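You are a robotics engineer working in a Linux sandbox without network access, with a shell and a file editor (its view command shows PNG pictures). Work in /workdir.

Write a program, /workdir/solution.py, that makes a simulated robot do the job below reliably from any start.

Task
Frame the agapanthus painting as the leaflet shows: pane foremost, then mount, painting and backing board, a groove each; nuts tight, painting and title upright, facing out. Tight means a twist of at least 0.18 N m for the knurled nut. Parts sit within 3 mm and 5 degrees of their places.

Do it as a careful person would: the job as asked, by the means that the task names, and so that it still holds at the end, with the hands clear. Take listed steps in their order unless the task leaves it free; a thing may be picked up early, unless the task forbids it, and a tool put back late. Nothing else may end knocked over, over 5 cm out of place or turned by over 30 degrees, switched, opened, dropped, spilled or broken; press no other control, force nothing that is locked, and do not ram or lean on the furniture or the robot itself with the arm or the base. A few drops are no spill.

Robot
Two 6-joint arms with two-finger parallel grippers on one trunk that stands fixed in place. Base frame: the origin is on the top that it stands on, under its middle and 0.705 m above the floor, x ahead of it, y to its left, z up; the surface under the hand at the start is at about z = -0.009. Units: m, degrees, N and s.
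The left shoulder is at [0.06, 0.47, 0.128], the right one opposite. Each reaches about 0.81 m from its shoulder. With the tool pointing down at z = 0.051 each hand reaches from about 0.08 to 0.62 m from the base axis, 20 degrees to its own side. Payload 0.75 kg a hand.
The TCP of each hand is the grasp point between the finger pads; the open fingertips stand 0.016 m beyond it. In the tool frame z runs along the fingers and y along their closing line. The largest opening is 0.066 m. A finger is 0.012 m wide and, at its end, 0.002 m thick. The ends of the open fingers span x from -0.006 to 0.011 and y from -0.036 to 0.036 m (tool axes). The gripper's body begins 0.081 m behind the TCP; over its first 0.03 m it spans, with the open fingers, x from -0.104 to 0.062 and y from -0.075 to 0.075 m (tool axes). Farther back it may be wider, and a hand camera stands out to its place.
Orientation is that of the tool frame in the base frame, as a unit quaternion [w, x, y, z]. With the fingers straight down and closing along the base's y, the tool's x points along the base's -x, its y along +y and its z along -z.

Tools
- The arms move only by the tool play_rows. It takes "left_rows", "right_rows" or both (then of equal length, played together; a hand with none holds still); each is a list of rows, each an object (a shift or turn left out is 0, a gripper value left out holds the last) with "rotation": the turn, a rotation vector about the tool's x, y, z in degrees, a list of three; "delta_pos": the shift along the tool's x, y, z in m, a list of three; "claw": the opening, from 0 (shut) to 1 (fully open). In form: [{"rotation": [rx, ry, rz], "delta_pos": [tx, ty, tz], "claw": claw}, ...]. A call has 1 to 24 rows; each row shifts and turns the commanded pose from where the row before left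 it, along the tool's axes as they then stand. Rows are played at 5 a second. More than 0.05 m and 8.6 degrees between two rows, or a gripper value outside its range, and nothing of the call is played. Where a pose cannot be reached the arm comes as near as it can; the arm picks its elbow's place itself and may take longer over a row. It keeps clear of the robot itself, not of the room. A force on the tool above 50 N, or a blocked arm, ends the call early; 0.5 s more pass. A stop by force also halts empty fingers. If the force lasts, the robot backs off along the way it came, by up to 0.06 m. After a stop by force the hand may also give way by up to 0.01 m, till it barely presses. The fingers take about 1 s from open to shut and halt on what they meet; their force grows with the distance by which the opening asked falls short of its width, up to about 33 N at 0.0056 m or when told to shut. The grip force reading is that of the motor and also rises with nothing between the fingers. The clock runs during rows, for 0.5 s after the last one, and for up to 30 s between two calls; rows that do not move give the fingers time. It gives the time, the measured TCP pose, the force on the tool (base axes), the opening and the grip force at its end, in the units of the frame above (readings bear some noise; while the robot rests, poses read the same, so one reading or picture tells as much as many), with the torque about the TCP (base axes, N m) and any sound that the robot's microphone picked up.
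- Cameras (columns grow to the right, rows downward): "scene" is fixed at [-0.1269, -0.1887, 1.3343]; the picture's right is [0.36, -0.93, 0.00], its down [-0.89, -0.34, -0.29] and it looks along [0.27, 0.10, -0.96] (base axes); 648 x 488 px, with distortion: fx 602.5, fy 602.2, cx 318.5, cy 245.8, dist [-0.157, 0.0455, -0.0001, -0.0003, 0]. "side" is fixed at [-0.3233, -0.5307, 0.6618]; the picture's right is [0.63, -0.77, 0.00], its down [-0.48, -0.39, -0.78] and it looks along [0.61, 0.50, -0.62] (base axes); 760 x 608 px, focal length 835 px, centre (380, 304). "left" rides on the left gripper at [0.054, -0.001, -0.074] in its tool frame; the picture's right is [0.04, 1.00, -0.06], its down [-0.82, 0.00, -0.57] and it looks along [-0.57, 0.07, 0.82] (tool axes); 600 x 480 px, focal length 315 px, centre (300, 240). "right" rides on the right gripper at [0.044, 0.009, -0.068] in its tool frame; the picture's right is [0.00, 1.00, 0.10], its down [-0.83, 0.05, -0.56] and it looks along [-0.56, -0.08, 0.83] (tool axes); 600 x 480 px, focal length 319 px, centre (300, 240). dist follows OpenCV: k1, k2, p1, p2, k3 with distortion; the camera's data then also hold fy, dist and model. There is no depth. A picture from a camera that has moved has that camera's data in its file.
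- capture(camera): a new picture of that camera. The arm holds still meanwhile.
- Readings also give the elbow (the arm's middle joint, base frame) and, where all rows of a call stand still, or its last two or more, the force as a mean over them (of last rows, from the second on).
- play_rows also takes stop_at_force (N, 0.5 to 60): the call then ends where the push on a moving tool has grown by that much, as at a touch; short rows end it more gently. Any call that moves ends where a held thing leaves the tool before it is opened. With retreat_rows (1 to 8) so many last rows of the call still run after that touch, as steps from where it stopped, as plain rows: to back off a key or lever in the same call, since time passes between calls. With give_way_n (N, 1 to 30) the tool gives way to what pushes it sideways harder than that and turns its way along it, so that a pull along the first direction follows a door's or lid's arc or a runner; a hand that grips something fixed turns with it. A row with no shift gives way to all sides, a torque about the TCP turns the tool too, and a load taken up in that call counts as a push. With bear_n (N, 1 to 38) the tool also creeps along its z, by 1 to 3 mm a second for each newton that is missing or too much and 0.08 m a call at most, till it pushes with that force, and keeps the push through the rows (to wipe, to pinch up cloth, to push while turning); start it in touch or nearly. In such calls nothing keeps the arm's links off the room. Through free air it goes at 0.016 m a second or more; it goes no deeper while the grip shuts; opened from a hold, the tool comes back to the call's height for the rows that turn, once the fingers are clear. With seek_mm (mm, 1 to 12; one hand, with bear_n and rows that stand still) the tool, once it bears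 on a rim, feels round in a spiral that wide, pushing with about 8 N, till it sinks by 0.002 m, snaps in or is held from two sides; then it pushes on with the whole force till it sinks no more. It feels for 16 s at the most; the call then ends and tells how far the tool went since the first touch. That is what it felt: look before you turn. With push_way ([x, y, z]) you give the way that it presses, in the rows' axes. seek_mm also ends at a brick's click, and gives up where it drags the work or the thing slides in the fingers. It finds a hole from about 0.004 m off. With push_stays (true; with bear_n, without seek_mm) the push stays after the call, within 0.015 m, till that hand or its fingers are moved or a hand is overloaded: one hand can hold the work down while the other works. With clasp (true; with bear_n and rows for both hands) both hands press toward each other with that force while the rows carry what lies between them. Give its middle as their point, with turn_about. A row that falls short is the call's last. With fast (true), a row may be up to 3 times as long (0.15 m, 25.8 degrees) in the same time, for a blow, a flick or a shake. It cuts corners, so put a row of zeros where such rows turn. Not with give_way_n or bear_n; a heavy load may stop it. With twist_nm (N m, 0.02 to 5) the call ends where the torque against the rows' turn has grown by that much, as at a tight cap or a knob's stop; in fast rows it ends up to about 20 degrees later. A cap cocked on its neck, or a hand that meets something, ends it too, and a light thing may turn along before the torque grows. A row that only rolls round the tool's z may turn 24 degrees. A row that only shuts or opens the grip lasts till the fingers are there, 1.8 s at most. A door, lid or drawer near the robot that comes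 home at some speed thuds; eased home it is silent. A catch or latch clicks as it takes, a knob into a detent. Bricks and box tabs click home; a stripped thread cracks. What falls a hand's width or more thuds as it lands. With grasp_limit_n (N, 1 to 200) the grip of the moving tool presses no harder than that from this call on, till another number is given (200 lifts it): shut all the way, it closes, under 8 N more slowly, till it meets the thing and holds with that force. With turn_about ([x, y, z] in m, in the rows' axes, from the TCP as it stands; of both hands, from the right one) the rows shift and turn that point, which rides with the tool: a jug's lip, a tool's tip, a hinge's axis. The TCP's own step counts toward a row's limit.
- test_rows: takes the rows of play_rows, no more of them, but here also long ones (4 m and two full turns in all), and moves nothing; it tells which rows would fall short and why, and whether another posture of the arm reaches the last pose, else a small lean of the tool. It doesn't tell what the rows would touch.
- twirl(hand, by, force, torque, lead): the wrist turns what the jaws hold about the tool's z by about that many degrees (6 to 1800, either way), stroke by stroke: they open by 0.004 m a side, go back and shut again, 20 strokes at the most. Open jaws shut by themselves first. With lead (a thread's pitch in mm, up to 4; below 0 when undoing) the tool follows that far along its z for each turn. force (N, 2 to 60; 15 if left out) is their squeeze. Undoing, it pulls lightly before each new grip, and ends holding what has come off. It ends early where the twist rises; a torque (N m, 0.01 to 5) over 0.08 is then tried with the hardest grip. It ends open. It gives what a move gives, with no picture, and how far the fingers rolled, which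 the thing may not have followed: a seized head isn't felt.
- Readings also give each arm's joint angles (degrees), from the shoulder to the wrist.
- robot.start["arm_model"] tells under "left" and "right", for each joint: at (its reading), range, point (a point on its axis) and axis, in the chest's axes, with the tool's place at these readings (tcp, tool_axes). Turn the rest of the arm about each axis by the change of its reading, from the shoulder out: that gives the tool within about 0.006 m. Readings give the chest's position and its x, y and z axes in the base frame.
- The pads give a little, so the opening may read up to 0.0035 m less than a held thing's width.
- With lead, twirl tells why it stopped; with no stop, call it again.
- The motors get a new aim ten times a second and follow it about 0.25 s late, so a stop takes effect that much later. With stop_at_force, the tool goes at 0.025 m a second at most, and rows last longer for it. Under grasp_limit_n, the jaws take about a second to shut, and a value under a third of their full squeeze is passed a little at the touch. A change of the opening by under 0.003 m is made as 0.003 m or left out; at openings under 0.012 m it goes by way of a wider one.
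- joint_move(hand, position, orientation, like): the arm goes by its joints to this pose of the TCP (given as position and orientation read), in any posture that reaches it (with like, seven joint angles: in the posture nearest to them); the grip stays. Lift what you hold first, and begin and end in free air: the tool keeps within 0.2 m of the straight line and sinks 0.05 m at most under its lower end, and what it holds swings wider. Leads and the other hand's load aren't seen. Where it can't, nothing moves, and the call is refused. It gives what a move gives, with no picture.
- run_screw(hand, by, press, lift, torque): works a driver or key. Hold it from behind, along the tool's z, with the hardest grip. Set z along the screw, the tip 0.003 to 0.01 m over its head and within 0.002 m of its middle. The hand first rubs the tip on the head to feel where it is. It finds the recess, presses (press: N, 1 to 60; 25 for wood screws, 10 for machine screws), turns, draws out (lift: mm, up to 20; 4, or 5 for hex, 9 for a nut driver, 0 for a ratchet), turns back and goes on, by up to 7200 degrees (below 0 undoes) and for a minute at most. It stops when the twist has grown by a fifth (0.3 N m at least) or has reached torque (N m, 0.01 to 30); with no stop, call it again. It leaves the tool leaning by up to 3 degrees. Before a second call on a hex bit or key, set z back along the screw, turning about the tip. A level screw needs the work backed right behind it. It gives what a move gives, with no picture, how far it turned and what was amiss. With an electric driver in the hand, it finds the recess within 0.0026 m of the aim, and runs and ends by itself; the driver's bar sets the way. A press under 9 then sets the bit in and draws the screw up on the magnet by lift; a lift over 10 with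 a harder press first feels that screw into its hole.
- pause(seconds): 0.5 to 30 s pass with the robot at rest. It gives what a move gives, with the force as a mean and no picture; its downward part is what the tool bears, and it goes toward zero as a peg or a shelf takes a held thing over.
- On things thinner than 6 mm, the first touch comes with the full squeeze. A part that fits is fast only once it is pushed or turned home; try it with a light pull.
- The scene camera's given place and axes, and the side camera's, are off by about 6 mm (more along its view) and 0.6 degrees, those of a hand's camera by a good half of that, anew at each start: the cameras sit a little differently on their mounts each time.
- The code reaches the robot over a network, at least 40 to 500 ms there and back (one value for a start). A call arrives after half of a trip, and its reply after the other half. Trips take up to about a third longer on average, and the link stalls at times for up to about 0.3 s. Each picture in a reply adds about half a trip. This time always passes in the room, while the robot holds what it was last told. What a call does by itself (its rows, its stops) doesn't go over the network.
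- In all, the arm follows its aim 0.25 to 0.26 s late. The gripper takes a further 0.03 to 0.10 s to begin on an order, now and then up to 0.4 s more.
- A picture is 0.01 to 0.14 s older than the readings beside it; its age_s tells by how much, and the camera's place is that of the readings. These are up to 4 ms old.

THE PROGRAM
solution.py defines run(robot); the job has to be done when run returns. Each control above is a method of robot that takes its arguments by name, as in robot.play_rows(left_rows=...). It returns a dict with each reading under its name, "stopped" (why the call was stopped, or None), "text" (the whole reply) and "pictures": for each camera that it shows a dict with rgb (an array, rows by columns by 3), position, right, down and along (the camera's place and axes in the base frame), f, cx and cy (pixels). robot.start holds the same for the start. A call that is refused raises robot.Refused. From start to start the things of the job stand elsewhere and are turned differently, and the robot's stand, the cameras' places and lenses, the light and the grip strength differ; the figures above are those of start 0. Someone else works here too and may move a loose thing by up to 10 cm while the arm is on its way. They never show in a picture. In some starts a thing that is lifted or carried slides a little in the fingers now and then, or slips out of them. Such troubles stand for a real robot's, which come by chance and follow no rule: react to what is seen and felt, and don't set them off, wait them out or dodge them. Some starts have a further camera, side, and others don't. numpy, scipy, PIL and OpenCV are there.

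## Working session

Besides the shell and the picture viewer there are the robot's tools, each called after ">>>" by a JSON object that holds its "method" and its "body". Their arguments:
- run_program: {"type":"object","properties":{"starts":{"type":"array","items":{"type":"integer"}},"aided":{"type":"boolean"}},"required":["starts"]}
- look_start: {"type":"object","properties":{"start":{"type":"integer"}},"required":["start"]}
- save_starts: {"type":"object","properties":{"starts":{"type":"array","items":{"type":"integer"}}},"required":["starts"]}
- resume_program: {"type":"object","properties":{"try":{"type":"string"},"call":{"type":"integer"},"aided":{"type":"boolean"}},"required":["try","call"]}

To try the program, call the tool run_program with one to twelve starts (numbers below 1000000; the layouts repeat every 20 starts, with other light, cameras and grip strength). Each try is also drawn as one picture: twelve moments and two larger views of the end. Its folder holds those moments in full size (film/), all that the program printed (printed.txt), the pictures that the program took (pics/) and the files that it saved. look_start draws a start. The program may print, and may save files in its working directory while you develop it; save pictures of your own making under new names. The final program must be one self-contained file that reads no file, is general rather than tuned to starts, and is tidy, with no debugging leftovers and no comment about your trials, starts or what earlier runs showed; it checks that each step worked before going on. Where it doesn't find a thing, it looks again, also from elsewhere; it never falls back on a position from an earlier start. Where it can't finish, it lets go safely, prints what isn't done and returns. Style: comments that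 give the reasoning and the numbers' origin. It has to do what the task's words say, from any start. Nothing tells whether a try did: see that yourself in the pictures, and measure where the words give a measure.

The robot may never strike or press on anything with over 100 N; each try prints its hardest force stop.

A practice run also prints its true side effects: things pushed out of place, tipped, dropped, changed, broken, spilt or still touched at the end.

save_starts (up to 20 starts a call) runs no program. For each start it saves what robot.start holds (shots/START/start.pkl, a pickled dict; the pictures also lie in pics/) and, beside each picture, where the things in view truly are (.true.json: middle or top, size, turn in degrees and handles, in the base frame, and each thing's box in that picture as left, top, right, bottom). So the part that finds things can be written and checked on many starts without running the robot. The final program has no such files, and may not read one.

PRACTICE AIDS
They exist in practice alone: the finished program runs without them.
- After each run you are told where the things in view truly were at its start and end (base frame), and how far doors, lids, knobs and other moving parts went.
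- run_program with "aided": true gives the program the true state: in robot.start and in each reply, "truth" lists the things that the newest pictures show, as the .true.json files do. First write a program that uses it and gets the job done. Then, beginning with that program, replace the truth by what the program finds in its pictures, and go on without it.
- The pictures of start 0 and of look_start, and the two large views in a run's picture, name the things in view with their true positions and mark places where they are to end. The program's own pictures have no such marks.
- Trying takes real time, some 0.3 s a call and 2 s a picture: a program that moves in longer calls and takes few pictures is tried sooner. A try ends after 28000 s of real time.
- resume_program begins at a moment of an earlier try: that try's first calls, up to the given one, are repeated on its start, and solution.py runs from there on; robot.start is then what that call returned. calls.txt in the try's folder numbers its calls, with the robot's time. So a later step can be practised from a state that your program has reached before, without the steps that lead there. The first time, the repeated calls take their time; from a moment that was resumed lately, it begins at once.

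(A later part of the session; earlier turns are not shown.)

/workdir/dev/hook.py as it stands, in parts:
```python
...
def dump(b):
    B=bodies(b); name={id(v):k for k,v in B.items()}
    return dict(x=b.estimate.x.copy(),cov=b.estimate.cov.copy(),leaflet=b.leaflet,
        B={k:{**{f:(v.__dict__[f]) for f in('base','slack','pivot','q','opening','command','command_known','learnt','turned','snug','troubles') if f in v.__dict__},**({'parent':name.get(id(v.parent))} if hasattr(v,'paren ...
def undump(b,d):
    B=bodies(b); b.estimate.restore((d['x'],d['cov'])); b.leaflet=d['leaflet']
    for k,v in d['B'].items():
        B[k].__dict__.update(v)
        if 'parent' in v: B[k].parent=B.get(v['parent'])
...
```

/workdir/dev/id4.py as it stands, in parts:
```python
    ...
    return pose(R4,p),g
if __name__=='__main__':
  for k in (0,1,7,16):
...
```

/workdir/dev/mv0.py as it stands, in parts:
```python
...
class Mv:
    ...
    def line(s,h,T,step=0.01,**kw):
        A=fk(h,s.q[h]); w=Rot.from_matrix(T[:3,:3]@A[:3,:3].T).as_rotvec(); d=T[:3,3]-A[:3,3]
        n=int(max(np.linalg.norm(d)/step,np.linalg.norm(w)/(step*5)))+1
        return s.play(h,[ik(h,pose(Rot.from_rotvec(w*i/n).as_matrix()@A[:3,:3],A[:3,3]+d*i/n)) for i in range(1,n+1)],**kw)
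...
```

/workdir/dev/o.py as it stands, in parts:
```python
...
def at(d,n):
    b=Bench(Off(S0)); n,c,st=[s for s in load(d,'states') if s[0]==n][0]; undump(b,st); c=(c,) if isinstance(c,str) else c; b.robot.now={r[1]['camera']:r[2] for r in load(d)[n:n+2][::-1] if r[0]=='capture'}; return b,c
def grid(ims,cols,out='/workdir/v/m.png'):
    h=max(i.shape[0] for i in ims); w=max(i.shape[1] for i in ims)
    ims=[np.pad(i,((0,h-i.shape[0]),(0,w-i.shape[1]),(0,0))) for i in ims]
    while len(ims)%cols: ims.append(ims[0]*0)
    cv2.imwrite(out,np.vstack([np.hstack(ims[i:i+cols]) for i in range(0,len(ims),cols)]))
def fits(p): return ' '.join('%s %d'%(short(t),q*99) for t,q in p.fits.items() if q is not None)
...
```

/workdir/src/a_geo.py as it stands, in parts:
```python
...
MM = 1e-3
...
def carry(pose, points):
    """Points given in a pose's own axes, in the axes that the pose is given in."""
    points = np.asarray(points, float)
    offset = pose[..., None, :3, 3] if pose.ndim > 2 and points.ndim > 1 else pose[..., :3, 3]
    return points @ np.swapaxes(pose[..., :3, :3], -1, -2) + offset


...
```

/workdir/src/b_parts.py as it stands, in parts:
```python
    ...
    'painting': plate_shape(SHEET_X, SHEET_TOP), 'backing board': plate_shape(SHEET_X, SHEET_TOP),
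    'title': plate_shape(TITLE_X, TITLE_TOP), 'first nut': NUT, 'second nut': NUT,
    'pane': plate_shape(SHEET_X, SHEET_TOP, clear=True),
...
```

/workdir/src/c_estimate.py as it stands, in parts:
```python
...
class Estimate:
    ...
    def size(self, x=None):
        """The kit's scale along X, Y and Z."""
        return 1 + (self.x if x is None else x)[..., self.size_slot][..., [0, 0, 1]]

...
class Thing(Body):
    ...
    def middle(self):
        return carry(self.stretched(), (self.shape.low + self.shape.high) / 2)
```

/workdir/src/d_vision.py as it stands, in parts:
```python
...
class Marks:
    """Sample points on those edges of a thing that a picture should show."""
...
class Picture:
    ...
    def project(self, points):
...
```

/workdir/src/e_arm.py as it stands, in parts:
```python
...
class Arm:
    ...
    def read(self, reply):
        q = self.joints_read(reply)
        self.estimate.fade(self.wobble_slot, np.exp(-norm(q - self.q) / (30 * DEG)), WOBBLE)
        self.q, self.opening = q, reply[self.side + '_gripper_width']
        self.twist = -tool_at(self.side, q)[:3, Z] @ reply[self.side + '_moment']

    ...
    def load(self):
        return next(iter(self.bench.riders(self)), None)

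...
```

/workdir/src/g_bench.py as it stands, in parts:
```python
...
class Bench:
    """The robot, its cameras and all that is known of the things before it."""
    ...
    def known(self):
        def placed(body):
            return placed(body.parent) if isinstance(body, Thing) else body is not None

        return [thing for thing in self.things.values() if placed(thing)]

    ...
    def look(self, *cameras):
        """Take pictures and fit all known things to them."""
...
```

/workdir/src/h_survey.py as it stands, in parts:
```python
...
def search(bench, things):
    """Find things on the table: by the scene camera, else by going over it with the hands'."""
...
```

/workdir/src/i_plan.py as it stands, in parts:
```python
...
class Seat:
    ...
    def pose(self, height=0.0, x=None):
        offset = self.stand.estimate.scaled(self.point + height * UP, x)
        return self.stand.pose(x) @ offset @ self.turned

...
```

```bash
cd /workdir && cat src/e_arm.py dev/hook.py dev/t_all.py dev/o.py
```

```text
# ----------------------------------------------------------------------------------- arms

# Friction and sag: a joint's reading less its command, after it has moved up or down its range,
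# and what the shoulder adds to that with the arm stretched out (measured in free moves).
LAG = {1: np.array([-0.15, -0.2, -0.1, -0.12, -0.11, -0.13]) * DEG,
       -1: np.array([0.15, 0.77, 0.8, 0.12, 0.32, 0.18]) * DEG}
SHOULDER_LAG = {1: 0.55 * DEG, -1: 2.25 * DEG}
SCATTER = np.array([0.1, 0.13, 0.13, 0.2, 0.2, 0.2]) * DEG      # of where a moved joint sticks
TRAVEL_GAP = 25 * MM        # a fast move strays by up to 10 mm and cuts its corners
SHIFT_LIMIT, TURN_LIMIT, ROLL_LIMIT = 0.049, 8.4 * DEG, 23 * DEG    # just inside a row's limits
ROW_SHIFT, ROW_TURN = 0.026, 5 * DEG    # the pace of travel
WOBBLE = spread(0.25, 0.06)             # what the arm's error model leaves unexplained


def loads(q):
    """The weight on shoulder, elbow and wrist, as shares of that with the arm stretched out."""
    fore = np.sin(q[..., 1] + q[..., 2])
    hand = np.sin(q[..., 1] + q[..., 2] + q[..., 4])
    return np.stack([0.6 * np.sin(q[..., 1] + 0.2) + 0.4 * fore, fore, hand], -1)


class Room:
    """Boxes and balls to keep clear of, above the table."""

    def __init__(self, boxes, balls, floor):
        self.boxes = [(inv(pose), np.array(half)) for pose, half in boxes]
        self.balls, self.floor = balls, floor

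    def gaps(self, centres, radii, floor=True):
        """The clearance of each of these balls."""
        flat = centres.reshape(-1, 3)
        least = flat[:, Z] - (self.floor if floor else -1)
        for into, half in self.boxes:
            outside = np.maximum(np.abs(carry(into, flat)) - half, 0)
            least = np.minimum(least, np.sqrt(np.einsum('ij,ij->i', outside, outside)))
        for others, sizes in self.balls:
            squares = (flat ** 2).sum(1)[:, None] - 2 * flat @ others.T + (others ** 2).sum(1)
            least = np.minimum(least, (np.sqrt(np.maximum(squares, 0)) - sizes).min(1))
        return least.reshape(centres.shape[:-1]) - radii

    def hides(self, eye, points):
        """Whether something stands between eye and each of the points."""
        hidden = np.zeros(len(points), bool)
        for into, half in self.boxes:
            hidden |= ray_hits(carry(into, eye), carry(into, points), np.array([[-half, half]]))
        for centres, radii in self.balls:
            ways = points - eye
            shares = np.clip((centres - eye) @ ways.T / (ways ** 2).sum(1), 0, 1)
            apart = norm(eye + shares[..., None] * ways - centres[:, None], axis=2)
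            hidden |= (apart < radii[:, None]).any(0)
        return hidden


class Arm:
    """One arm. q holds its joint angles as read; poses are the true ones, as estimated."""

    def __init__(self, bench, side):
        self.bench, self.side, self.estimate = bench, side, bench.estimate
        start = bench.robot.start
        self.signs = np.where([1, 0, 0, 1, 0, 1], -SIDE[side], 1)
        self.foot = Body(self.estimate, deviations=spread(3, 0.5))
        self.offset_slot = self.estimate.unknowns(np.array([0.4, 0.6, 0.8, 2.2, 1.5, 2.2]) * DEG)
        self.sag_slot = self.estimate.unknowns(np.array([0.3, 0.5, 0.2]) * DEG)
        self.wobble_slot = self.estimate.unknowns(WOBBLE)
        self.q = self.joints_read(start)
        self.read(start)
        mount = inv(tool_at(side, self.q)) @ camera_pose(start['pictures'][side])
        self.camera = Body(self.estimate, self, mount, spread(4, 0.35))
        self.lose_command()

    def joints_read(self, reply):
        """The angles are given to 0.1 degrees; the tool's position pins them down further."""
        q = np.delete(reply[self.side + '_joint angles'], 2) * DEG * self.signs
        axes = Rotation.from_quat(np.roll(reply[self.side + '_orientation'], -1))
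        given = from_vector(np.r_[reply[self.side + '_position'], axes.as_rotvec()])
        trials = tool_at(self.side, q + 1e-3 * np.vstack([np.zeros(6), np.eye(6)]))
        misses = to_vector(inv(given) @ trials) / spread(0.1, 0.05)
        slopes = (misses[1:] - misses[0]).T
        return q - 1e-3 * np.linalg.solve(np.eye(6) + slopes.T @ slopes, slopes.T @ misses[0])

    def read(self, reply):
        q = self.joints_read(reply)
        self.estimate.fade(self.wobble_slot, np.exp(-norm(q - self.q) / (30 * DEG)), WOBBLE)
        self.q, self.opening = q, reply[self.side + '_gripper_width']
        self.twist = -tool_at(self.side, q)[:3, Z] @ reply[self.side + '_moment']

    def lose_command(self):
        """After a stop, the robot's next row starts from about where the arm is."""
        self.command = self.q.copy()
        self.learnt = dict.fromkeys(LAG, np.zeros(6))       # what the lags differ by, here and now

    def regain_command(self):
        """Rows are relative, so an error in their start would grow with the way. This names
        the start outright, without moving; it is for free air only."""
        self.learnt = {way: learnt / 2 for way, learnt in self.learnt.items()}
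        q = self.q - self.lags(self.q, 0)
        tool = tool_at(self.side, q)
        try:
            reply = self.bench.call(
                'joint_move', hand=self.side, position=tool[:3, 3].tolist(),
                orientation=np.roll(Rotation.from_matrix(tool[:3, :3]).as_quat(), 1).tolist(),
                like=np.insert(q * self.signs / DEG, 2, 0).tolist())
        except Trouble:
            return
        if not reply['stopped']:
            self.command = q

    # The error model: each joint's zero is off, and three joints give under their load.

    def joint_errors(self, q, x):
        return x[..., self.offset_slot] + (x[..., self.sag_slot] * loads(q)) @ np.eye(6)[[1, 2, 4]]

    def pose_at(self, q, x=None):
        x = self.estimate.x if x is None else x
        return (self.foot.pose(x) @ tool_at(self.side, q + self.joint_errors(q, x))
                @ from_vector(x[..., self.wobble_slot]))

    def pose(self, x=None):
        return self.pose_at(self.q, x)

    def doubt(self):
        """The deviation of the tool's place against the things; it shrinks with every picture."""
        anchor = next(iter(self.bench.known()), self.bench.table)
        slopes = self.estimate.slopes(lambda x: (inv(anchor.pose(x)) @ self.pose(x))[..., :3, 3])[1]
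        return min(norm(slopes) / 3 ** 0.5, 10 * MM)

    def joints(self, tool):
        x = self.estimate.x
        wobble = from_vector(x[self.wobble_slot])
        q = joints_for(self.side, inv(self.foot.pose()) @ tool @ inv(wobble))
        return q - self.joint_errors(q - self.joint_errors(q, x), x)

    # Keeping clear.

    def load(self):
        return next(iter(self.bench.riders(self)), None)

    def tool_balls(self, opening=None, load=None, in_hand=None):
        """Balls that cover the hand and what it holds, now or as given."""
        balls = hand_balls(self.opening if opening is None else opening)
        if opening is None and self.load():
            load, in_hand = self.load(), self.load().on_parent()
        if load:
            size = self.estimate.size()
            edges = np.array(block(*zip(load.shape.low * size, load.shape.high * size)))
            points = np.vstack([np.linspace(a, b, 2 + int(norm(a - b) / 0.02)) for a, b in edges])
            points = np.unique(points, axis=0)
            balls = np.vstack([balls, np.c_[carry(in_hand, points), np.full(len(points), MM)]])
        return balls

    def balls(self, q=None, on_tool=None):
        q = self.q if q is None else q
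        centres, radii = arm_balls(self.side, q + self.joint_errors(q, self.estimate.x),
                                   self.tool_balls() if on_tool is None else on_tool)
        return carry(self.foot.pose(), centres), radii

    def gap(self, q, room, on_tool=None):
        return room.gaps(*self.balls(q, on_tool)).min(-1)

    def route(self, goal, gap=TRAVEL_GAP):
        """Postures to pass on a clear way to goal, or None. The shortest detours are tried first."""
        room, on_tool = self.bench.room(self), self.tool_balls()
        ends = np.array([self.q, goal])
        end_balls = self.balls(ends, on_tool)
        end_gaps, least_room = room.gaps(*end_balls), min(joint_room(ends).min(), 0) - DEG
        levers = np.array([0.5, 0.5, 0.4, 0.25, 0.25, 0.12])

        def clear(q):
            # At the ends a ball may be closer to things than it should come on the way.
            centres, radii = self.balls(q, on_tool)
            allowed = (end_gaps - 2 * MM + 0.15 * norm(centres[:, None] - end_balls[0], axis=3))
            enough = room.gaps(centres, radii) > np.minimum(gap, allowed.min(1))
            return enough.all(1) & (joint_room(q) >= least_room)

        def free(a, b):
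            way = np.linspace(a, b, 3 + int(np.abs(a - b) @ levers / (0.8 * gap)))
            return clear(way[2::5]).all() and clear(way).all()

        def shortened(way):
            last = next(index for index in range(len(way) - 1, 0, -1)
                        if index == 1 or free(way[0], way[index]))
            return [way[last]] + (shortened(way[last:]) if way[last + 1:] else [])

        if free(self.q, goal):
            return [goal]
        random = np.random.default_rng(0)
        vias = self.q + random.uniform(-0.4, 1.4, (1000, 1)).clip(0, 1) * (goal - self.q)
        vias += (random.normal([0, -0.7, 0, 0, 0, 0], 1, vias.shape) / levers
                 * random.uniform(0.01, 0.16, (len(vias), 1)))
        # Out of a tight place the tool gets best without turning.
        steps = from_vector(random.normal(size=(200, 6)) * spread(50, 0))[:, None]
        vias = np.vstack([vias, *self.joints(steps @ self.pose_at(ends))])
        vias = vias[clear(vias)]
        trees = [[self.q]], [[goal]]        # the clear ways found so far, from either end
        for via in vias[norm((vias[:, None] - ends) * levers, axis=2).sum(1).argsort()]:
            for tree in trees:
                nearest = norm((via - [way[-1] for way in tree]) * levers, axis=1).argmin()
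                for index in {0, nearest}:
                    if tree[-1][-1] is not via and free(tree[index][-1], via):
                        tree.append(tree[index] + [via])
            if all(tree[-1][-1] is via for tree in trees):
                return shortened(trees[0][-1] + trees[1][-1][-2::-1])
        return None

    # Moving.

    def lags(self, q, ways):
        """Each joint's lag when it moves up (1) or down (-1); for 0, the middle between them."""
        stretch = loads(q)[..., :1] * np.eye(6)[1]
        return sum((LAG[way] + self.learnt[way] + SHOULDER_LAG[way] * stretch)
                   * (1 + way * ways) / 2 for way in (1, -1))

    def send(self, commands, opening=None, **options):
        """Play joint commands as rows. Gives why the call was stopped, or None."""
        commands = np.vstack([self.command, commands, commands[-1:], commands[-1:]])  # to rest
        while True:
            tools = tool_at(self.side, commands)
            steps = to_vector(inv(tools[:-1]) @ tools[1:]).round(9)
            turns = np.where(steps[:, :5].any(1), TURN_LIMIT, ROLL_LIMIT)
            long = np.flatnonzero((norm(steps[:, :3], axis=1) > SHIFT_LIMIT)
                                  | (norm(steps[:, 3:], axis=1) > turns))
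            if not long.size:
                break
            commands = np.insert(commands, long + 1, (commands[long] + commands[long + 1]) / 2, 0)
        rows = [{'delta_pos': step[:3].tolist(), 'rotation': (step[3:] / DEG).tolist()}
                for step in steps]
        if opening is not None:
            rows[0]['claw'] = min(opening / MAX_OPENING, 1.0)
        for first in range(0, len(rows), 24):
            reply = self.bench.call('play_rows', **{self.side + '_rows': rows[first:first + 24]},
                                    **options)
            if reply['stopped']:
                self.lose_command()
                return reply['stopped']
        self.command = commands[-1]
        return None

    def follow(self, path, learn=True, **options):
        """Pass through postures, leading each joint by its lag. A joint that is to stay is
        commanded to the middle of its friction band. In free air the lags are learnt anew."""
        path = np.atleast_2d(path)
        steps = np.diff(np.vstack([self.q, path]), axis=0)
        ways = np.sign(steps) * (np.abs(steps) > 1e-5)
        stopped = self.send(path - self.lags(path, ways), **options)
        if learn and not stopped:
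            miss = np.clip(self.q - path[-1], -DEG, DEG) * np.abs(ways[-1])
            for way in (1, -1):     # more than a degree is no lag: then the arm is held up
                learnt = self.learnt[way] + np.where(ways[-1] == way, 0.6, 0.2) * miss
                self.learnt[way] = np.clip(learnt, -DEG, DEG)
        return stopped

    def glide(self, tool, step=12 * MM, **options):
        """Move the tool in a straight line, which the caller has checked."""
        path = self.joints(between(self.pose(), tool, step))
        if joint_room(path).min() < min(joint_room(self.q), 0) - 2.5 * DEG:
            raise Trouble(f'the {self.side} arm does not reach along a straight move')
        return self.follow(path, **options)

    def rise(self, height):
        """Go straight up, and on by the shoulder alone where the arm's reach ends."""
        pose, path = self.pose(), [self.q]
        heights = np.linspace(0, height, 2 + int(height / (7 * MM)))[1:]
        for q in self.joints(np.array([shift(z=z) @ pose for z in heights])):
            if joint_room(q) < min(joint_room(self.q), 0) - DEG or norm(q - path[-1]) > 20 * DEG:
                q = raised(path[-1], pose[:3, 3], self.side, heights[0])
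            path.append(q)
        stopped = self.follow(path[1:], learn=False)
        if stopped:
            raise Trouble(f'the {self.side} arm was stopped while lifting: {stopped}')

    def travel(self, goal, opening=None):
        """Go to a posture through free air; where the way is narrow, more slowly."""
        for pace in (1, 0.55, 0.3):
            corners = self.route(goal, pace * TRAVEL_GAP)
            if corners:
                break
        else:
            raise Trouble(f'the {self.side} arm finds no clear way')
        self.regain_command()
        path = [self.q]
        for corner in corners:
            tools = tool_at(self.side, np.linspace(path[-1], corner, 21))
            steps = to_vector(inv(tools[:-1]) @ tools[1:]) * 20
            count = max(norm(steps[:, :3], axis=1).max() / ROW_SHIFT,
                        norm(steps[:, 3:], axis=1).max() / ROW_TURN,
                        np.abs(corner - path[-1]).max() / (8 * DEG))
            shares = np.linspace(0, 1, int(count / pace) + 2)[1:]
            shares = np.insert(shares, -1, 1 - shares[0] / 3)       # ease into each corner
            path += list(path[-1] + shares[:, None] * (corner - path[-1]))
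        stopped = self.follow(path[1:], opening=opening)
        if stopped:
            raise Trouble(f'the {self.side} arm was stopped on its way: {stopped}')

    def settle(self, goal, tolerance, work=np.eye(4), tries=25):
        """Bring the pose work (on the tool) to goal, within a tolerance in goal's axes.

        Each joint that is moved sticks again some way off, so only the fewest are moved that
        are expected to pay, again and again until the readings are right. Toward the last try
        up to three times the tolerance passes; an arm that misses even that is held up.
        """
        subsets = np.array(list(itertools.product((0, 1), repeat=6))[1:])
        for attempt in range(tries + 1):
            trials = self.pose_at(self.q + 1e-4 * np.vstack([np.zeros(6), np.eye(6)]))
            misses = to_vector(inv(goal) @ trials @ work) / tolerance
            miss, slopes = misses[0], (misses[1:] - misses[0]).T / 1e-4
            if np.abs(miss).max() < 1 + 2 * (attempt / tries) ** 2:
                return
            steps = np.array([-np.linalg.lstsq(slopes * chosen, miss, rcond=1e-9)[0]
                              for chosen in subsets])
            left, scatter = miss + steps @ slopes.T, subsets @ (slopes * SCATTER).T ** 2
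            costs = ((left ** 2 + 0.5 * scatter) ** 2).sum(1) + 1e3 * (np.abs(left).max(1) > 0.8)
            step = steps[np.argmin(costs)]
            count = 1 + int(np.abs(step).max() / DEG)
            stopped = self.follow(self.q + np.arange(1, count + 1)[:, None] / count * step)
            if stopped:
                raise Trouble(f'the {self.side} arm was stopped while aiming: {stopped}')
        raise Trouble(f'the {self.side} arm does not come to where it is sent')

    def roll(self, angle, posture=None, **options):
        """Turn the last joint to this angle. The others would creep, so they are led back
        toward the given posture, but by no more than their friction, or they would overshoot."""
        posture = self.q if posture is None else posture
        friction = np.abs(self.lags(posture, 1) - self.lags(posture, 0))
        path = np.tile(posture + np.clip(2 * (posture - self.q), -friction, friction),
                       (2 + int(abs(angle - self.q[5]) / (20 * DEG)), 1))
        path[:, 5] = np.linspace(self.q[5], angle, len(path))
        way = np.sign(angle - self.q[5]) * np.eye(6)[5]
        return self.send(path[1:] - self.lags(posture, way), **options)

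    def grip(self, opening):
        """Move the fingers alone; they have arrived when this returns."""
        rows = {self.side + '_rows': [{'claw': min(opening / MAX_OPENING, 1.0)}, {}, {}]}
        if self.bench.call('play_rows', **rows)['stopped']:
            self.lose_command()

    def holds(self, width):
        """Whether the fingers stand as on a thing so wide; the pads give, so they read less."""
        width = width * self.estimate.size()[X]
        return max(width - 5 * MM, 0.9 * MM) < self.opening < width + 2.5 * MM


import pickle, time, os, traceback
class Rec:
    def __init__(s, robot):
        s.r = robot; s.start = robot.start; s.Refused = robot.Refused
        s.f = open('rec.pkl', 'wb'); pickle.dump(('start', {}, robot.start), s.f); s.n = 0; s.last = robot.start; s.truth=[]
    def __getattr__(s, name):
        def call(**kw):
            out = getattr(s.r, name)(**kw); s.n += 1
            if name!='capture': s.last = out
            s.truth=out.get('truth',[])
            pickle.dump((name, kw, out), s.f); s.f.flush()
            if out.get('stopped'): LOG('STOP',name,out['stopped'])
            if 'ound' in out.get('text','').replace('round','').replace('found',''): LOG('SOUND',[l for l in out['text'].split('\n') if 'ound' in l])
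            return out
        return call
np.set_printoptions(precision=1,suppress=True,linewidth=200)
_log=open('log.txt','w'); R=None
def LOG(*a): print('%3d %5.0f'%(R.n,R.last.get('clock',0)),*a,file=_log,flush=True)
def overlay(b,L,k=1): return np.hstack([overlay1(b,L,p,k) for p in L.pictures])
def overlay1(b,L,p,k):
    im=cv2.resize(p.rgb[:,:,::-1],None,fx=k,fy=k,interpolation=cv2.INTER_CUBIC); im=(255*(im/255.)**0.75).astype(np.uint8)
    for t in b.known():
        m=Marks(p,t,b.known())
        for u,g,s in zip(m.pixels,m.tangents,m.spans):
            a,c=[tuple((((u+.5+e*g*s*.15)*k-.5)*16).astype(int).tolist()) for e in(1,-1)]
            cv2.line(im,a,c,(0,255,0) if L.confirms(t) else (0,0,255),1,cv2.LINE_AA,4)
    return im
def bodies(b): return {'table':b.table,**b.things,**{'cam '+k:v for k,v in b.cameras.items()},**{'arm '+k:v for k,v in b.arms.items()}}
def dump(b):
    B=bodies(b); name={id(v):k for k,v in B.items()}
    return dict(x=b.estimate.x.copy(),cov=b.estimate.cov.copy(),leaflet=b.leaflet,
        B={k:{**{f:(v.__dict__[f]) for f in('base','slack','pivot','q','opening','command','command_known','learnt','turned','snug','troubles') if f in v.__dict__},**({'parent':name.get(id(v.parent))} if hasattr(v,'parent') else {})} for k,v in B.items()})
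def undump(b,d):
    B=bodies(b); b.estimate.restore((d['x'],d['cov'])); b.leaflet=d['leaflet']
    for k,v in d['B'].items():
        B[k].__dict__.update(v)
        if 'parent' in v: B[k].parent=B.get(v['parent'])
def short(t): return t.name[:4] if 'rack' not in t.name else t.name[0]+'rck'
_look=Bench.look; _st=open('states.pkl','wb')
def look(self,*cameras):
    pickle.dump((R.n+1,cameras,dump(self)),_st); _st.flush()
    p=_look(self,*cameras)
    LOG('look',''.join(c[0] for c in cameras),' '.join('%s %d'%(short(t),q*99) for t,q in p.fits.items() if q is not None))
    cv2.imwrite('o%03d.jpg'%R.n,overlay(self,p,2)); return p
Bench.look=look
def traced(cls,name,fmt=lambda *a,**k:''):
    f=getattr(cls,name)
    def g(*a,**k):
        t=time.process_time(); n=R.n
        try: r=f(*a,**k)
        except Trouble as e: LOG(name,fmt(*a,**k),'TROUBLE',e); raise
        LOG(name,fmt(*a,**k),'->','%.3f'%r if isinstance(r,float) else r if isinstance(r,(bool,str,np.bool_)) else '','(%d calls %.1fs)'%(R.n-n,time.process_time()-t)); return r
    setattr(cls,name,g)
traced(Bench,'find',lambda s,t,p:t.name+' %s'%p.fits.get(t))
traced(Arm,'travel',lambda s,q,*a:s.side[0]+' %s'%np.round(q/DEG).astype(int))
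traced(Arm,'settle',lambda s,g,t,w=np.eye(4),**k:s.side[0]+' %s'%(to_vector(inv(g)@s.pose()@w)/spread(1,1)))
def TR(*names): return [(t['name'][:9],t['centre'],t['yaw'],t['tilt']) for t in R.truth if any(n in t['name'] for n in names)]
def resumed0(robot,d,n,first=None):
    global R
    R=Rec(robot); R.start=pickle.load(open(f'/workdir/runs/{first or d}/rec.pkl','rb'))[2]; b=Bench(R)
    undump(b,pickle.load(open(f'/workdir/runs/{d}/ck{n}.pkl','rb'))); return b
import copyreg
def save_job(j):
    r=j.bench.robot; j.bench.robot=None
    def flat(s): return s and dict(s.__dict__,stand=[k for k,v in bodies(j.bench).items() if v is s.stand][0])
    pickle.dump(dict(dump(j.bench),fitted={t.name:flat(s) for t,s in j.fitted.items()},home={n:flat(t.home) for n,t in j.bench.things.items()}),open('ck%d.pkl'%R.n,'wb')); j.bench.robot=r
def resumed(robot,d,n):
    b=resumed0(robot,d,n); j=Job.__new__(Job); j.bench=b; D=pickle.load(open(f'/workdir/runs/{d}/ck{n}.pkl','rb'))
    def seat(f): return f and Seat(**dict(f,stand=bodies(b)[f['stand']]))
    j.fitted={b.things[k]:seat(v) for k,v in D.get('fitted',{}).items()}
    for k,v in D.get('home',{}).items(): b.things[k].home=seat(v)
    return j
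_step=Job.step
def step(j,t,seats,w):
    LOG('=====',t.name); save_job(j)
    try: _step(j,t,seats,w)
    except Trouble as e: LOG('!!!!! TROUBLE',e); raise
    if t in j.fitted: LOG('DONE',t.name,'miss %.1f'%(j.fitted[t].miss(t)/MM))
Job.step=step
def P3(T): return '(%.0f %.0f %.0f)'%(T[0,3]/MM,T[1,3]/MM,heading(T)/DEG)
def mmdeg(T): return to_vector(T)/spread(1,1)
def inhand(s): return mmdeg(s.grasp@s.thing.on_parent()) if s.thing.parent is s.arm else None
traced(Transfer,'__init__',lambda s,p:'PLAN %s %s ease %.2f tilt %.0f %s'%(p.thing.name,p.arm.side,p.ease,np.arcsin(p.grasp[Z,X])/DEG,'' if p.seat.stand is s.bench.frame else 'RELAY '+P3(p.seat.pose())))
traced(Transfer,'take',lambda s:'w %.1f'%(s.arm.opening/MM))
traced(Transfer,'measure',lambda s,*a:'%s d %.2f in %s'%((s.offsets()/MM).ravel(),s.doubt()/MM,inhand(s)))
traced(Transfer,'nod',lambda s,h:'%g %s'%(h,(s.offsets()/MM).ravel()))
traced(Transfer,'release',lambda s:mmdeg(inv(s.seat.pose())@s.thing.pose()))
traced(Screwing,'check_seating',lambda s:mmdeg(inv(s.seat.pose())@s.nut.pose())[:3])
traced(Screwing,'take_hold',lambda s,a:'%.0f w %.1f n %d frame %s'%(a/DEG,s.arm.opening/MM,len(s.stroke),P3(s.bench.frame.pose())))
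_lg=Screwing.let_go
def let_go(s): LOG('  twist',' '.join('%.0f:%.2f'%x for x in TW[-14:])); _lg(s)
Screwing.let_go=let_go
TW=[]
_send=Arm.send
def send(a,*p,**k):
    r=_send(a,*p,**k); TW.append((a.q[5]/DEG,a.twist)); return r
Arm.send=send
_grip=Arm.grip
def grip(a,*p,**k): TW.clear(); return _grip(a,*p,**k)
Arm.grip=grip
_drag=drag_frame
def drag_frame(a,g,poses):
    try: _drag(a,g,poses)
    finally: LOG('DRAG',a.side,P3(poses[0]),'to',P3(poses[-1]),'got',P3(a.bench.frame.pose()))
_run=run
def run(robot):
    global R
    R=Rec(robot)
    try: _run(R)
    except Exception: print(traceback.format_exc()[-600:])
    LOG('cpu %.0f'%time.process_time())

"""offline: at(run,n) -> bench in the state before look n, with robot giving that picture"""
import pickle,glob,sys,time,os,json,functools
os.chdir('/tmp')
exec(''.join(open(f).read() for f in sorted(glob.glob('/workdir/src/[a-z]_*.py'))))
_h=open('/workdir/dev/hook.py').read(); exec(_h[_h.index('def overlay'):_h.index('_look=')])
os.chdir('/workdir')
np.set_printoptions(precision=2,suppress=True,linewidth=200); cv2.setNumThreads(1)
def folder(d): return sorted(glob.glob(f'/workdir/runs/{d}'))[-1]
@functools.lru_cache(2)
def load(d,name='rec'):
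    f=open(folder(d)+f'/{name}.pkl','rb'); L=[]
    while True:
        try: L.append(pickle.load(f))
        except Exception: return L
class Off:
    class Refused(Exception): pass
    def __init__(s,start): s.start=s.now=start
    def capture(s,camera): return s.now.get(camera,s.now)
S0=pickle.load(open('/workdir/shots/0/start.pkl','rb'))
def looks(d): return [(n,c) for n,c,_ in load(d,'states')]
def at(d,n):
    b=Bench(Off(S0)); n,c,st=[s for s in load(d,'states') if s[0]==n][0]; undump(b,st); c=(c,) if isinstance(c,str) else c; b.robot.now={r[1]['camera']:r[2] for r in load(d)[n:n+2][::-1] if r[0]=='capture'}; return b,c
def grid(ims,cols,out='/workdir/v/m.png'):
    h=max(i.shape[0] for i in ims); w=max(i.shape[1] for i in ims)
    ims=[np.pad(i,((0,h-i.shape[0]),(0,w-i.shape[1]),(0,0))) for i in ims]
    while len(ims)%cols: ims.append(ims[0]*0)
    cv2.imwrite(out,np.vstack([np.hstack(ims[i:i+cols]) for i in range(0,len(ims),cols)]))
def fits(p): return ' '.join('%s %d'%(short(t),q*99) for t,q in p.fits.items() if q is not None)
def mmdeg(T): return to_vector(T)/spread(1,1)
def ck(d,n=None):
    fs=sorted(glob.glob(folder(d)+'/ck*.pkl'),key=lambda f:int(f.split('ck')[-1][:-4]))
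    f=fs[-1] if n is None else folder(d)+'/ck%d.pkl'%n
    b=Bench(Off(S0)); undump(b,pickle.load(open(f,'rb'))); return b
```

```bash
cd /workdir && cat dev/t_drop.py && cat dev/sum.sh dev/judge.py dev/g.py && ls runs | tail -30 && grep -n "look\|TRUE\|truth" runs/038_start152/log.txt | head -80
```

```text
def run(robot):
    j=resumed(robot,'033_start152',233); b=j.bench
    for x in b.arms.values(): b.park(x)
    b.look('scene')
    t=min((b.things[n] for n in NUTS),key=lambda t:t.middle()[Y])
    def truth(): return min((x for x in R.truth if 'nut' in x['name']),key=lambda x:norm(x['centre']-t.middle()))
    HOLDS[t.name]=Hold([0],0,[4],range(0,360,20),(0,15,30,42,54,-54,147,-147,123,-123),0,width=2*NUT_RADIUS,opening=46,tolerance=NUT_HOLD.tolerance,pad=0)
    off=t.middle()-truth()['centre']
    for tilt in (70,156,114,24,56):
      try:
        p=tilting_plan(b,t,tilt*DEG); a=p.arm
        if p.ease<.2: print('ease',p.ease); break
        try: Transfer(p).run()
        except Trouble as e: print(e)
        p.seat.receive(t)
        for x in b.arms.values(): b.park(x)
        b.look('scene'); T=truth(); LOG('NUT',T['centre'],T['yaw'],T['tilt']); print(tilt,T['centre'],T['yaw'],T['tilt'],(t.middle()-off)/MM)
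        table_seat(b,shift(*T['centre']+off)@turn(Z,heading(p.seat.pose()@p.seat.pivot)),NUT.resting(T['tilt']*DEG,b.estimate.size())).receive(t); save_job(j)
        list(Watch(a,[t.middle()+.018*UP],(.11,.18)).looks(3))
        look_from(a,UP,t.middle(),(.11,.16)); b.park(a)
      except Trouble as e: print(e)
#!/bin/sh
# sum.sh RUNPREFIX: troubles etc. per start
for d in /workdir/runs/$1*; do echo "## $(basename $d)"; grep -E "!!!!!|DONE|DRAG|SOUND|STOP|RELAY|cpu" $d/log.txt | sed 's/  */ /g; s/ calls [0-9.]*s//; s,; the commanded pose.*,,; s/^ //; s/!!!!! TROUBLE/!!/; s/play_rows stopped //; s/__init__ PLAN//' | awk '{ $2=""; if ($3=="DONE") printf "%s:%s@%s ", substr($4,1,4),$NF,$1; else print "\n  " substr($0,1,140) }' | grep -v '^$'; done
"""judge.py RUNPREFIX: true final places against the frame (from the last aided truth seen)"""
exec(open('/workdir/dev/o.py').read())
for d in sorted(glob.glob(f'runs/{sys.argv[1]}*')):
    T={}
    for n,kw,o in load(os.path.basename(d)):
        if n=='capture' and any('standing' in t['name'] for t in o.get('truth',[])):
            F=[t for t in o['truth'] if 'standing' in t['name']][0]; s=np.array([F['size'][0]/.22]*2+[F['size'][2]/.1612])
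            P=shift(*F['centre'][:2],F['centre'][2]-F['size'][2]/2)@turn(Z,F['yaw']*DEG)
            for t in o['truth']:
                c=carry(inv(P),t['centre'])/MM; nm=t['name']
                k=[k for k in ('pane','mount','painting','backing board','rail','title','nut') if k in nm]
                if not k: continue
                k=k[0]
                want=(0,GROOVE_Y[k],GROOVE_FLOOR+52.5) if k in SHEETS else (0,STUD_Y,POST_TOP+9) if k=='rail' else (0,TITLE_Y,TITLE_FLOOR+12) if k=='title' else (np.sign(c[0])*STUD_X,STUD_Y,POST_TOP+27)
                if k=='nut' and c[2]<50: continue
                T[k+('+-'[int(c[0]<0)] if k=='nut' else '')]=(norm(c-want*s),t['tilt'],wrap((t['yaw']-F['yaw'])*DEG)/DEG)
    print(d[-9:],' '.join('%s %.1f%s%s'%(k[:4],e,'/T%d'%t if t>1 else '','/Y%d'%y if k in('title','painting') and abs(y)>2 else '') for k,(e,t,y) in T.items()))
import sys,cv2,numpy as np
cols=int(sys.argv[1]); w=int(sys.argv[2]); ims=[]
for a in sys.argv[3:]:
    f,*c=a.split(':'); im=cv2.imread(f)
    if c: x,y,W,H=map(int,c[0].split(',')); im=im[y:y+H,x:x+W]
    im=cv2.resize(im,(w,w*im.shape[0]//im.shape[1]),interpolation=cv2.INTER_AREA if w<im.shape[1] else cv2.INTER_CUBIC); cv2.putText(im,f[-22:],(5,16),0,.5,(0,0,255),1); ims.append(im)
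h=max(i.shape[0] for i in ims); ims=[np.pad(i,((0,h-i.shape[0]),(0,0),(0,0))) for i in ims]
while len(ims)%cols: ims.append(ims[0]*0)
cv2.imwrite('/workdir/v/m.png',np.vstack([np.hstack(ims[i:i+cols]) for i in range(0,len(ims),cols)]))
027_start48
027_start49
028_start48
029_start48
032_start140
032_start141
032_start142
032_start143
032_start144
032_start145
032_start146
032_start147
032_start148
032_start150
033_start149
033_start151
033_start152
033_start153
033_start154
033_start155
033_start156
033_start157
033_start158
033_start159
033_start168
034_start152
035_start152
036_start152
037_start152
038_start152
3:  7   460 look s fram 88 rrck 99 lrck 99 firs 99 seco 99 hold 91 rail 91 moun 51
6: 11   472 look l rrck 92 hold 99 seco 99 titl 68
8: 13   474 look l rrck 91 hold 96 seco 99
11: 18   481 look s fram 89 rrck 99 lrck 96 hold 99 rail 91 moun 51
14: 27   505 look lr lrck 83 fram 92 rrck 83 firs 99 hold 79 moun 99 seco 83 rail 81
20: 32   512 look lr lrck 79 fram 92 firs 99 hold 85 moun 99 rail 99 seco 94
24: 38   519 look lr lrck 86 fram 83 seco 86 firs 99 rrck 78 hold 74 moun 99 rail 93
28: 46   545 look s fram 88 rrck 99 lrck 99 firs 99 hold 99 rail 90 moun 51
31: 49   553 look l lrck 83 seco 89
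33: 52   558 look l fram 81 lrck 93 seco 77 firs 99 rrck 91 moun 99
35: 55   565 look l seco 66
37: 58   568 look l lrck 81 seco 89
41: 64   583 look l seco 88
43: 66   585 look l seco 84
46: 71   592 look s fram 90 rrck 99 lrck 96 firs 99 hold 99 rail 94 moun 51
49: 78   610 look lr lrck 86 fram 86 rrck 82 hold 89 firs 99 moun 99 seco 92 rail 99
55: 85   624 look lr lrck 80 fram 91 rrck 76 firs 99 moun 99 seco 77 rail 92
59: 91   631 look lr lrck 83 fram 91 seco 73 rrck 89 firs 99 hold 99 moun 99 rail 88
63: 98   651 look s fram 90 rrck 99 lrck 99 seco 94 firs 99 hold 99 rail 92 moun 51
66:101   658 look l lrck 89 seco 99
68:104   664 look l fram 82 lrck 93 firs 99 seco 99 rrck 72 moun 99
70:107   670 look l seco 84
72:110   674 look l lrck 82 seco 99
76:117   694 look l lrck 99 seco 99
78:119   695 look l seco 99
81:124   702 look s fram 88 rrck 99 lrck 97 firs 99 hold 99 rail 90 moun 51
84:131   718 look lr lrck 78
86:136   730 look lr lrck 92 firs 99 seco 78
92:144   741 look lr lrck 92 firs 94 seco 99
96:151   749 look lr seco 49 lrck 94 firs 94
98:154   755 look r lrck 89 fram 99 seco 71 firs 99
102:162   780 look s fram 88 rrck 99 lrck 99 firs 99 hold 99 seco 84 rail 92 moun 51
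```

```bash
cd /workdir && cat > /tmp/n1.py <<'E'
exec(open('/workdir/dev/o.py').read())
def crop(b,L,t,k=7,h=50):
    p=L.picture; c=p.project(carry(inv(p.camera.pose()),t.middle())); z=carry(inv(p.camera.pose()),t.middle())[2]
    h=int(0.021/z*p.focal[0]); k=360/(2*h)
    x0,y0=np.round(c).astype(int)-h
    im=cv2.warpAffine(p.rgb[:,:,::-1],np.array([[k,0,(0.5-x0)*k-.5],[0,k,(0.5-y0)*k-.5]]),(360,360),flags=cv2.INTER_CUBIC); im=(255*(im/255.)**0.75).astype(np.uint8)
    m=Marks(p,t,b.known())
    for u,g,s in zip(m.pixels,m.tangents,m.spans):
        a,c=[tuple((((u-[x0,y0]+.5+e*g*s*.2)*k-.5)*16).astype(int).tolist()) for e in(1,-1)]
        cv2.line(im,a,c,(0,0,255),1,cv2.LINE_AA,4)
    cv2.putText(im,'%s z%.0f'%(L.fits.get(t) and round(L.fits[t],2),z/MM),(5,15),0,.5,(255,0,0))
    return im
if __name__=='__main__':
    ims=[]
    for n in (49,52,55,58,64,66,101,104,107,110,117,119):
        b,c=at('038_start152',n); L=b.look(*c); ims.append(crop(b,L,b.things['second nut']))
    grid(ims,4)
E
OMP_NUM_THREADS=1 python3 /tmp/n1.py
```

```text
(no output)
```

View /workdir/v/m.png

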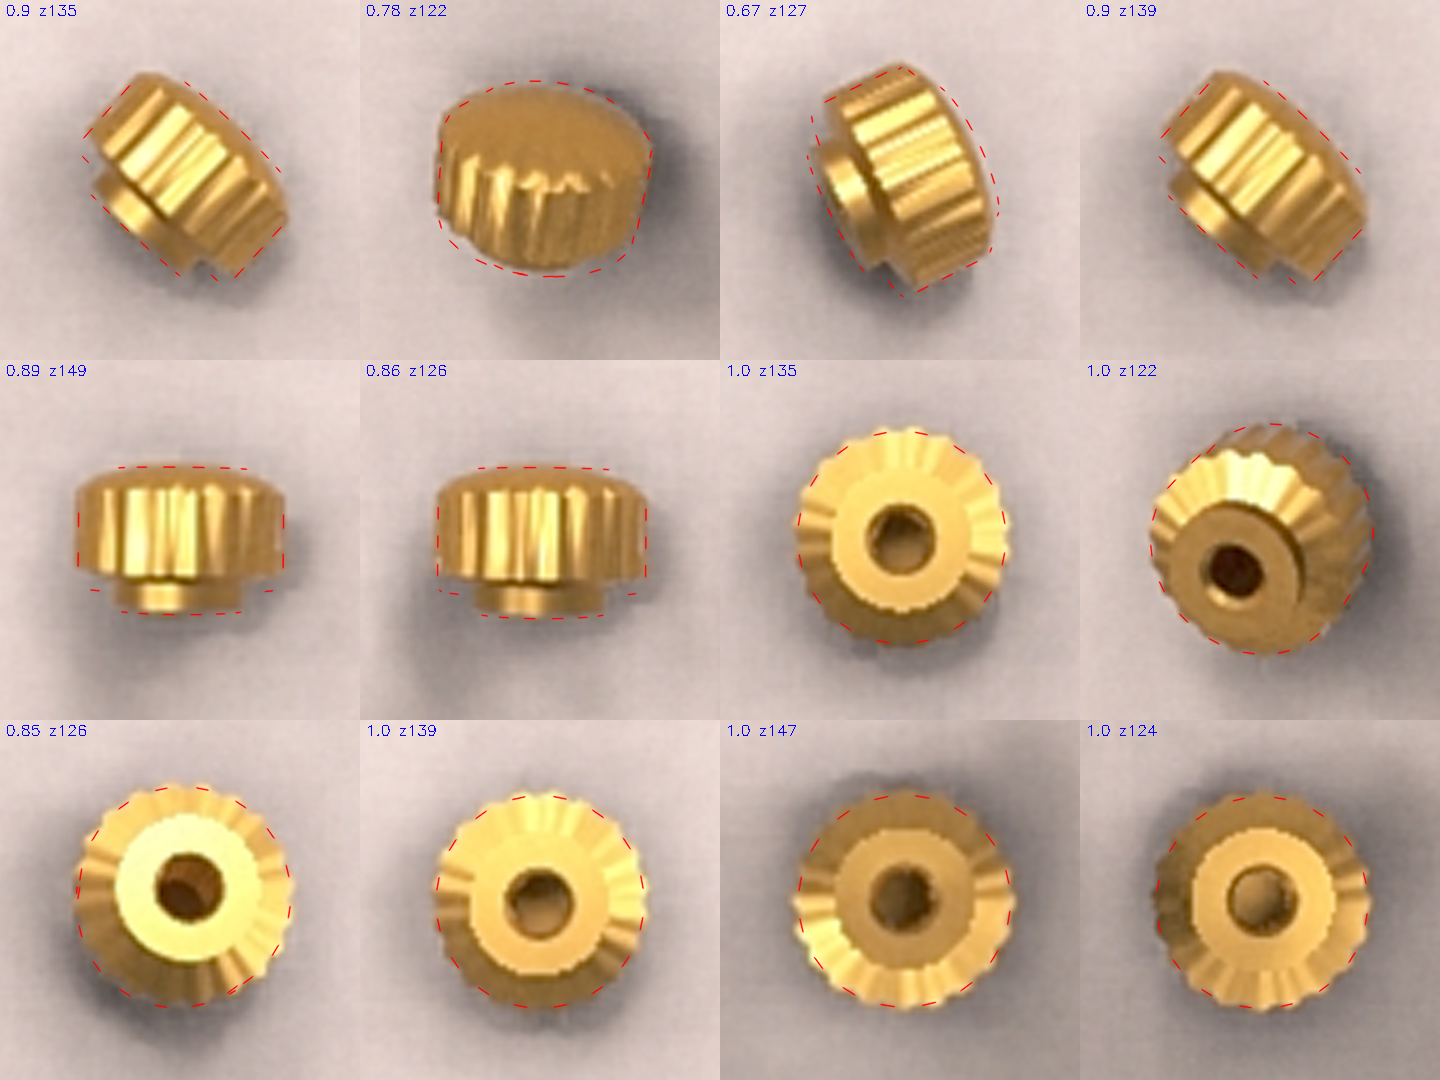

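```bash
cd /workdir && cat > /tmp/n2.py <<'E'
__name__='x'; exec(open('/tmp/n1.py').read())
import re
cases=[]
for d in sorted(glob.glob('runs/03[23]_*')):
    d=os.path.basename(d); lines=open(f'runs/{d}/log.txt').read().split('\n')
    for i,l in enumerate(lines):
        m=re.search(r'PLAN (\w+ nut) (\w+) ease \S+ tilt (\S+)',l)
        if m:
            ns=[]
            for l2 in lines[i+1:]:
                if 'take ' in l2 or '=====' in l2: break
                if re.search(r'look [lr] ',l2): ns.append(int(l2.split()[0]))
            if len(ns)==2: cases.append((d,m[1],m[3],ns))
out=[]
for d,name,tilt,ns in cases:
    for n in ns:
        b,c=at(d,n); st=[s for s in load(d,'states') if s[0]==n][0][2]
        T=[t for t in b.robot.now[c[0]].get('truth',[]) if 'nut' in t['name']]
        T=min(T,key=lambda t:norm(t['centre']-b.things[name].middle())) if T else None
        out.append(dict(d=d,n=n,name=name,c=c,st=st,now={c[0]:b.robot.now[c[0]]},T=T,first=n==ns[0]))
    print(d[-3:],name[:3],tilt,ns,T and T['tilt'],end=' | ')
for n in (49,52,55,58,64,66,101,104,107,110,117,119):
    d='038_start152'; name='second nut'; b,c=at(d,n); st=[s for s in load(d,'states') if s[0]==n][0][2]
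    out.append(dict(d=d,n=n,name=name,c=c,st=st,now={c[0]:b.robot.now[c[0]]},T={'tilt':90 if n<100 else 180},first=True))
print(b.estimate.size())
pickle.dump(out,open('/workdir/dev/nutcases.pkl','wb'))
E
OMP_NUM_THREADS=1 python3 /tmp/n2.py; cat > /tmp/n3.py <<'E'
__name__='x'; exec(open('/tmp/n1.py').read())
C=pickle.load(open('/workdir/dev/nutcases.pkl','rb'))
def case(k):
    b=Bench(Off(S0)); undump(b,k['st']); b.robot.now=k['now']; return b,b.things[k['name']]
E
cat > /tmp/n4.py <<'E'
exec(open('/tmp/n3.py').read())
ims=[]
for k in C:
    if k['first'] and k['d'][:3]!='038':
        b,t=case(k); L=b.look(*k['c']); ims.append(cv2.resize(crop(b,L,t),(180,180),interpolation=cv2.INTER_AREA))
grid(ims,9)
E
OMP_NUM_THREADS=1 python3 /tmp/n4.py
```

```text
141 sec 0 [289, 291] 0 | 141 fir 15 [482, 486] 0 | 142 fir 15 [904, 907] 0 | 142 sec 0 [1173, 1176] 0 | 144 fir 30 [499, 502] 0 | 144 sec 0 [797, 800] 0 | 146 fir 30 [321, 323] 0 | 146 sec 15 [614, 616] 0 | 147 sec 15 [274, 280] 0 | 147 fir 15 [530, 532] 0 | 150 sec 30 [480, 482] 0 | 149 fir 0 [218, 220] 0 | 149 sec 0 [409, 411] 0 | 151 fir 0 [316, 318] 0 | 151 fir 0 [331, 333] 0 | 151 fir 0 [350, 352] 0 | 152 fir 15 [241, 243] 0 | 152 sec 15 [477, 479] 0 | 153 fir 15 [263, 265] 0 | 153 fir 0 [405, 407] 0 | 154 fir 15 [251, 253] 0 | 154 sec 15 [404, 407] 0 | 155 fir 0 [272, 274] 0 | 155 sec 0 [422, 424] 0 | 156 sec 15 [232, 234] 0 | 156 fir 30 [593, 596] 0 | 157 fir 15 [246, 249] 0 | 157 sec 15 [425, 427] 0 | 158 fir 30 [286, 289] 0 | 158 sec 30 [456, 459] 0 | 159 fir 0 [298, 300] 0 | 159 sec 0 [530, 533] 0 | [0.95 0.95 0.91]
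```

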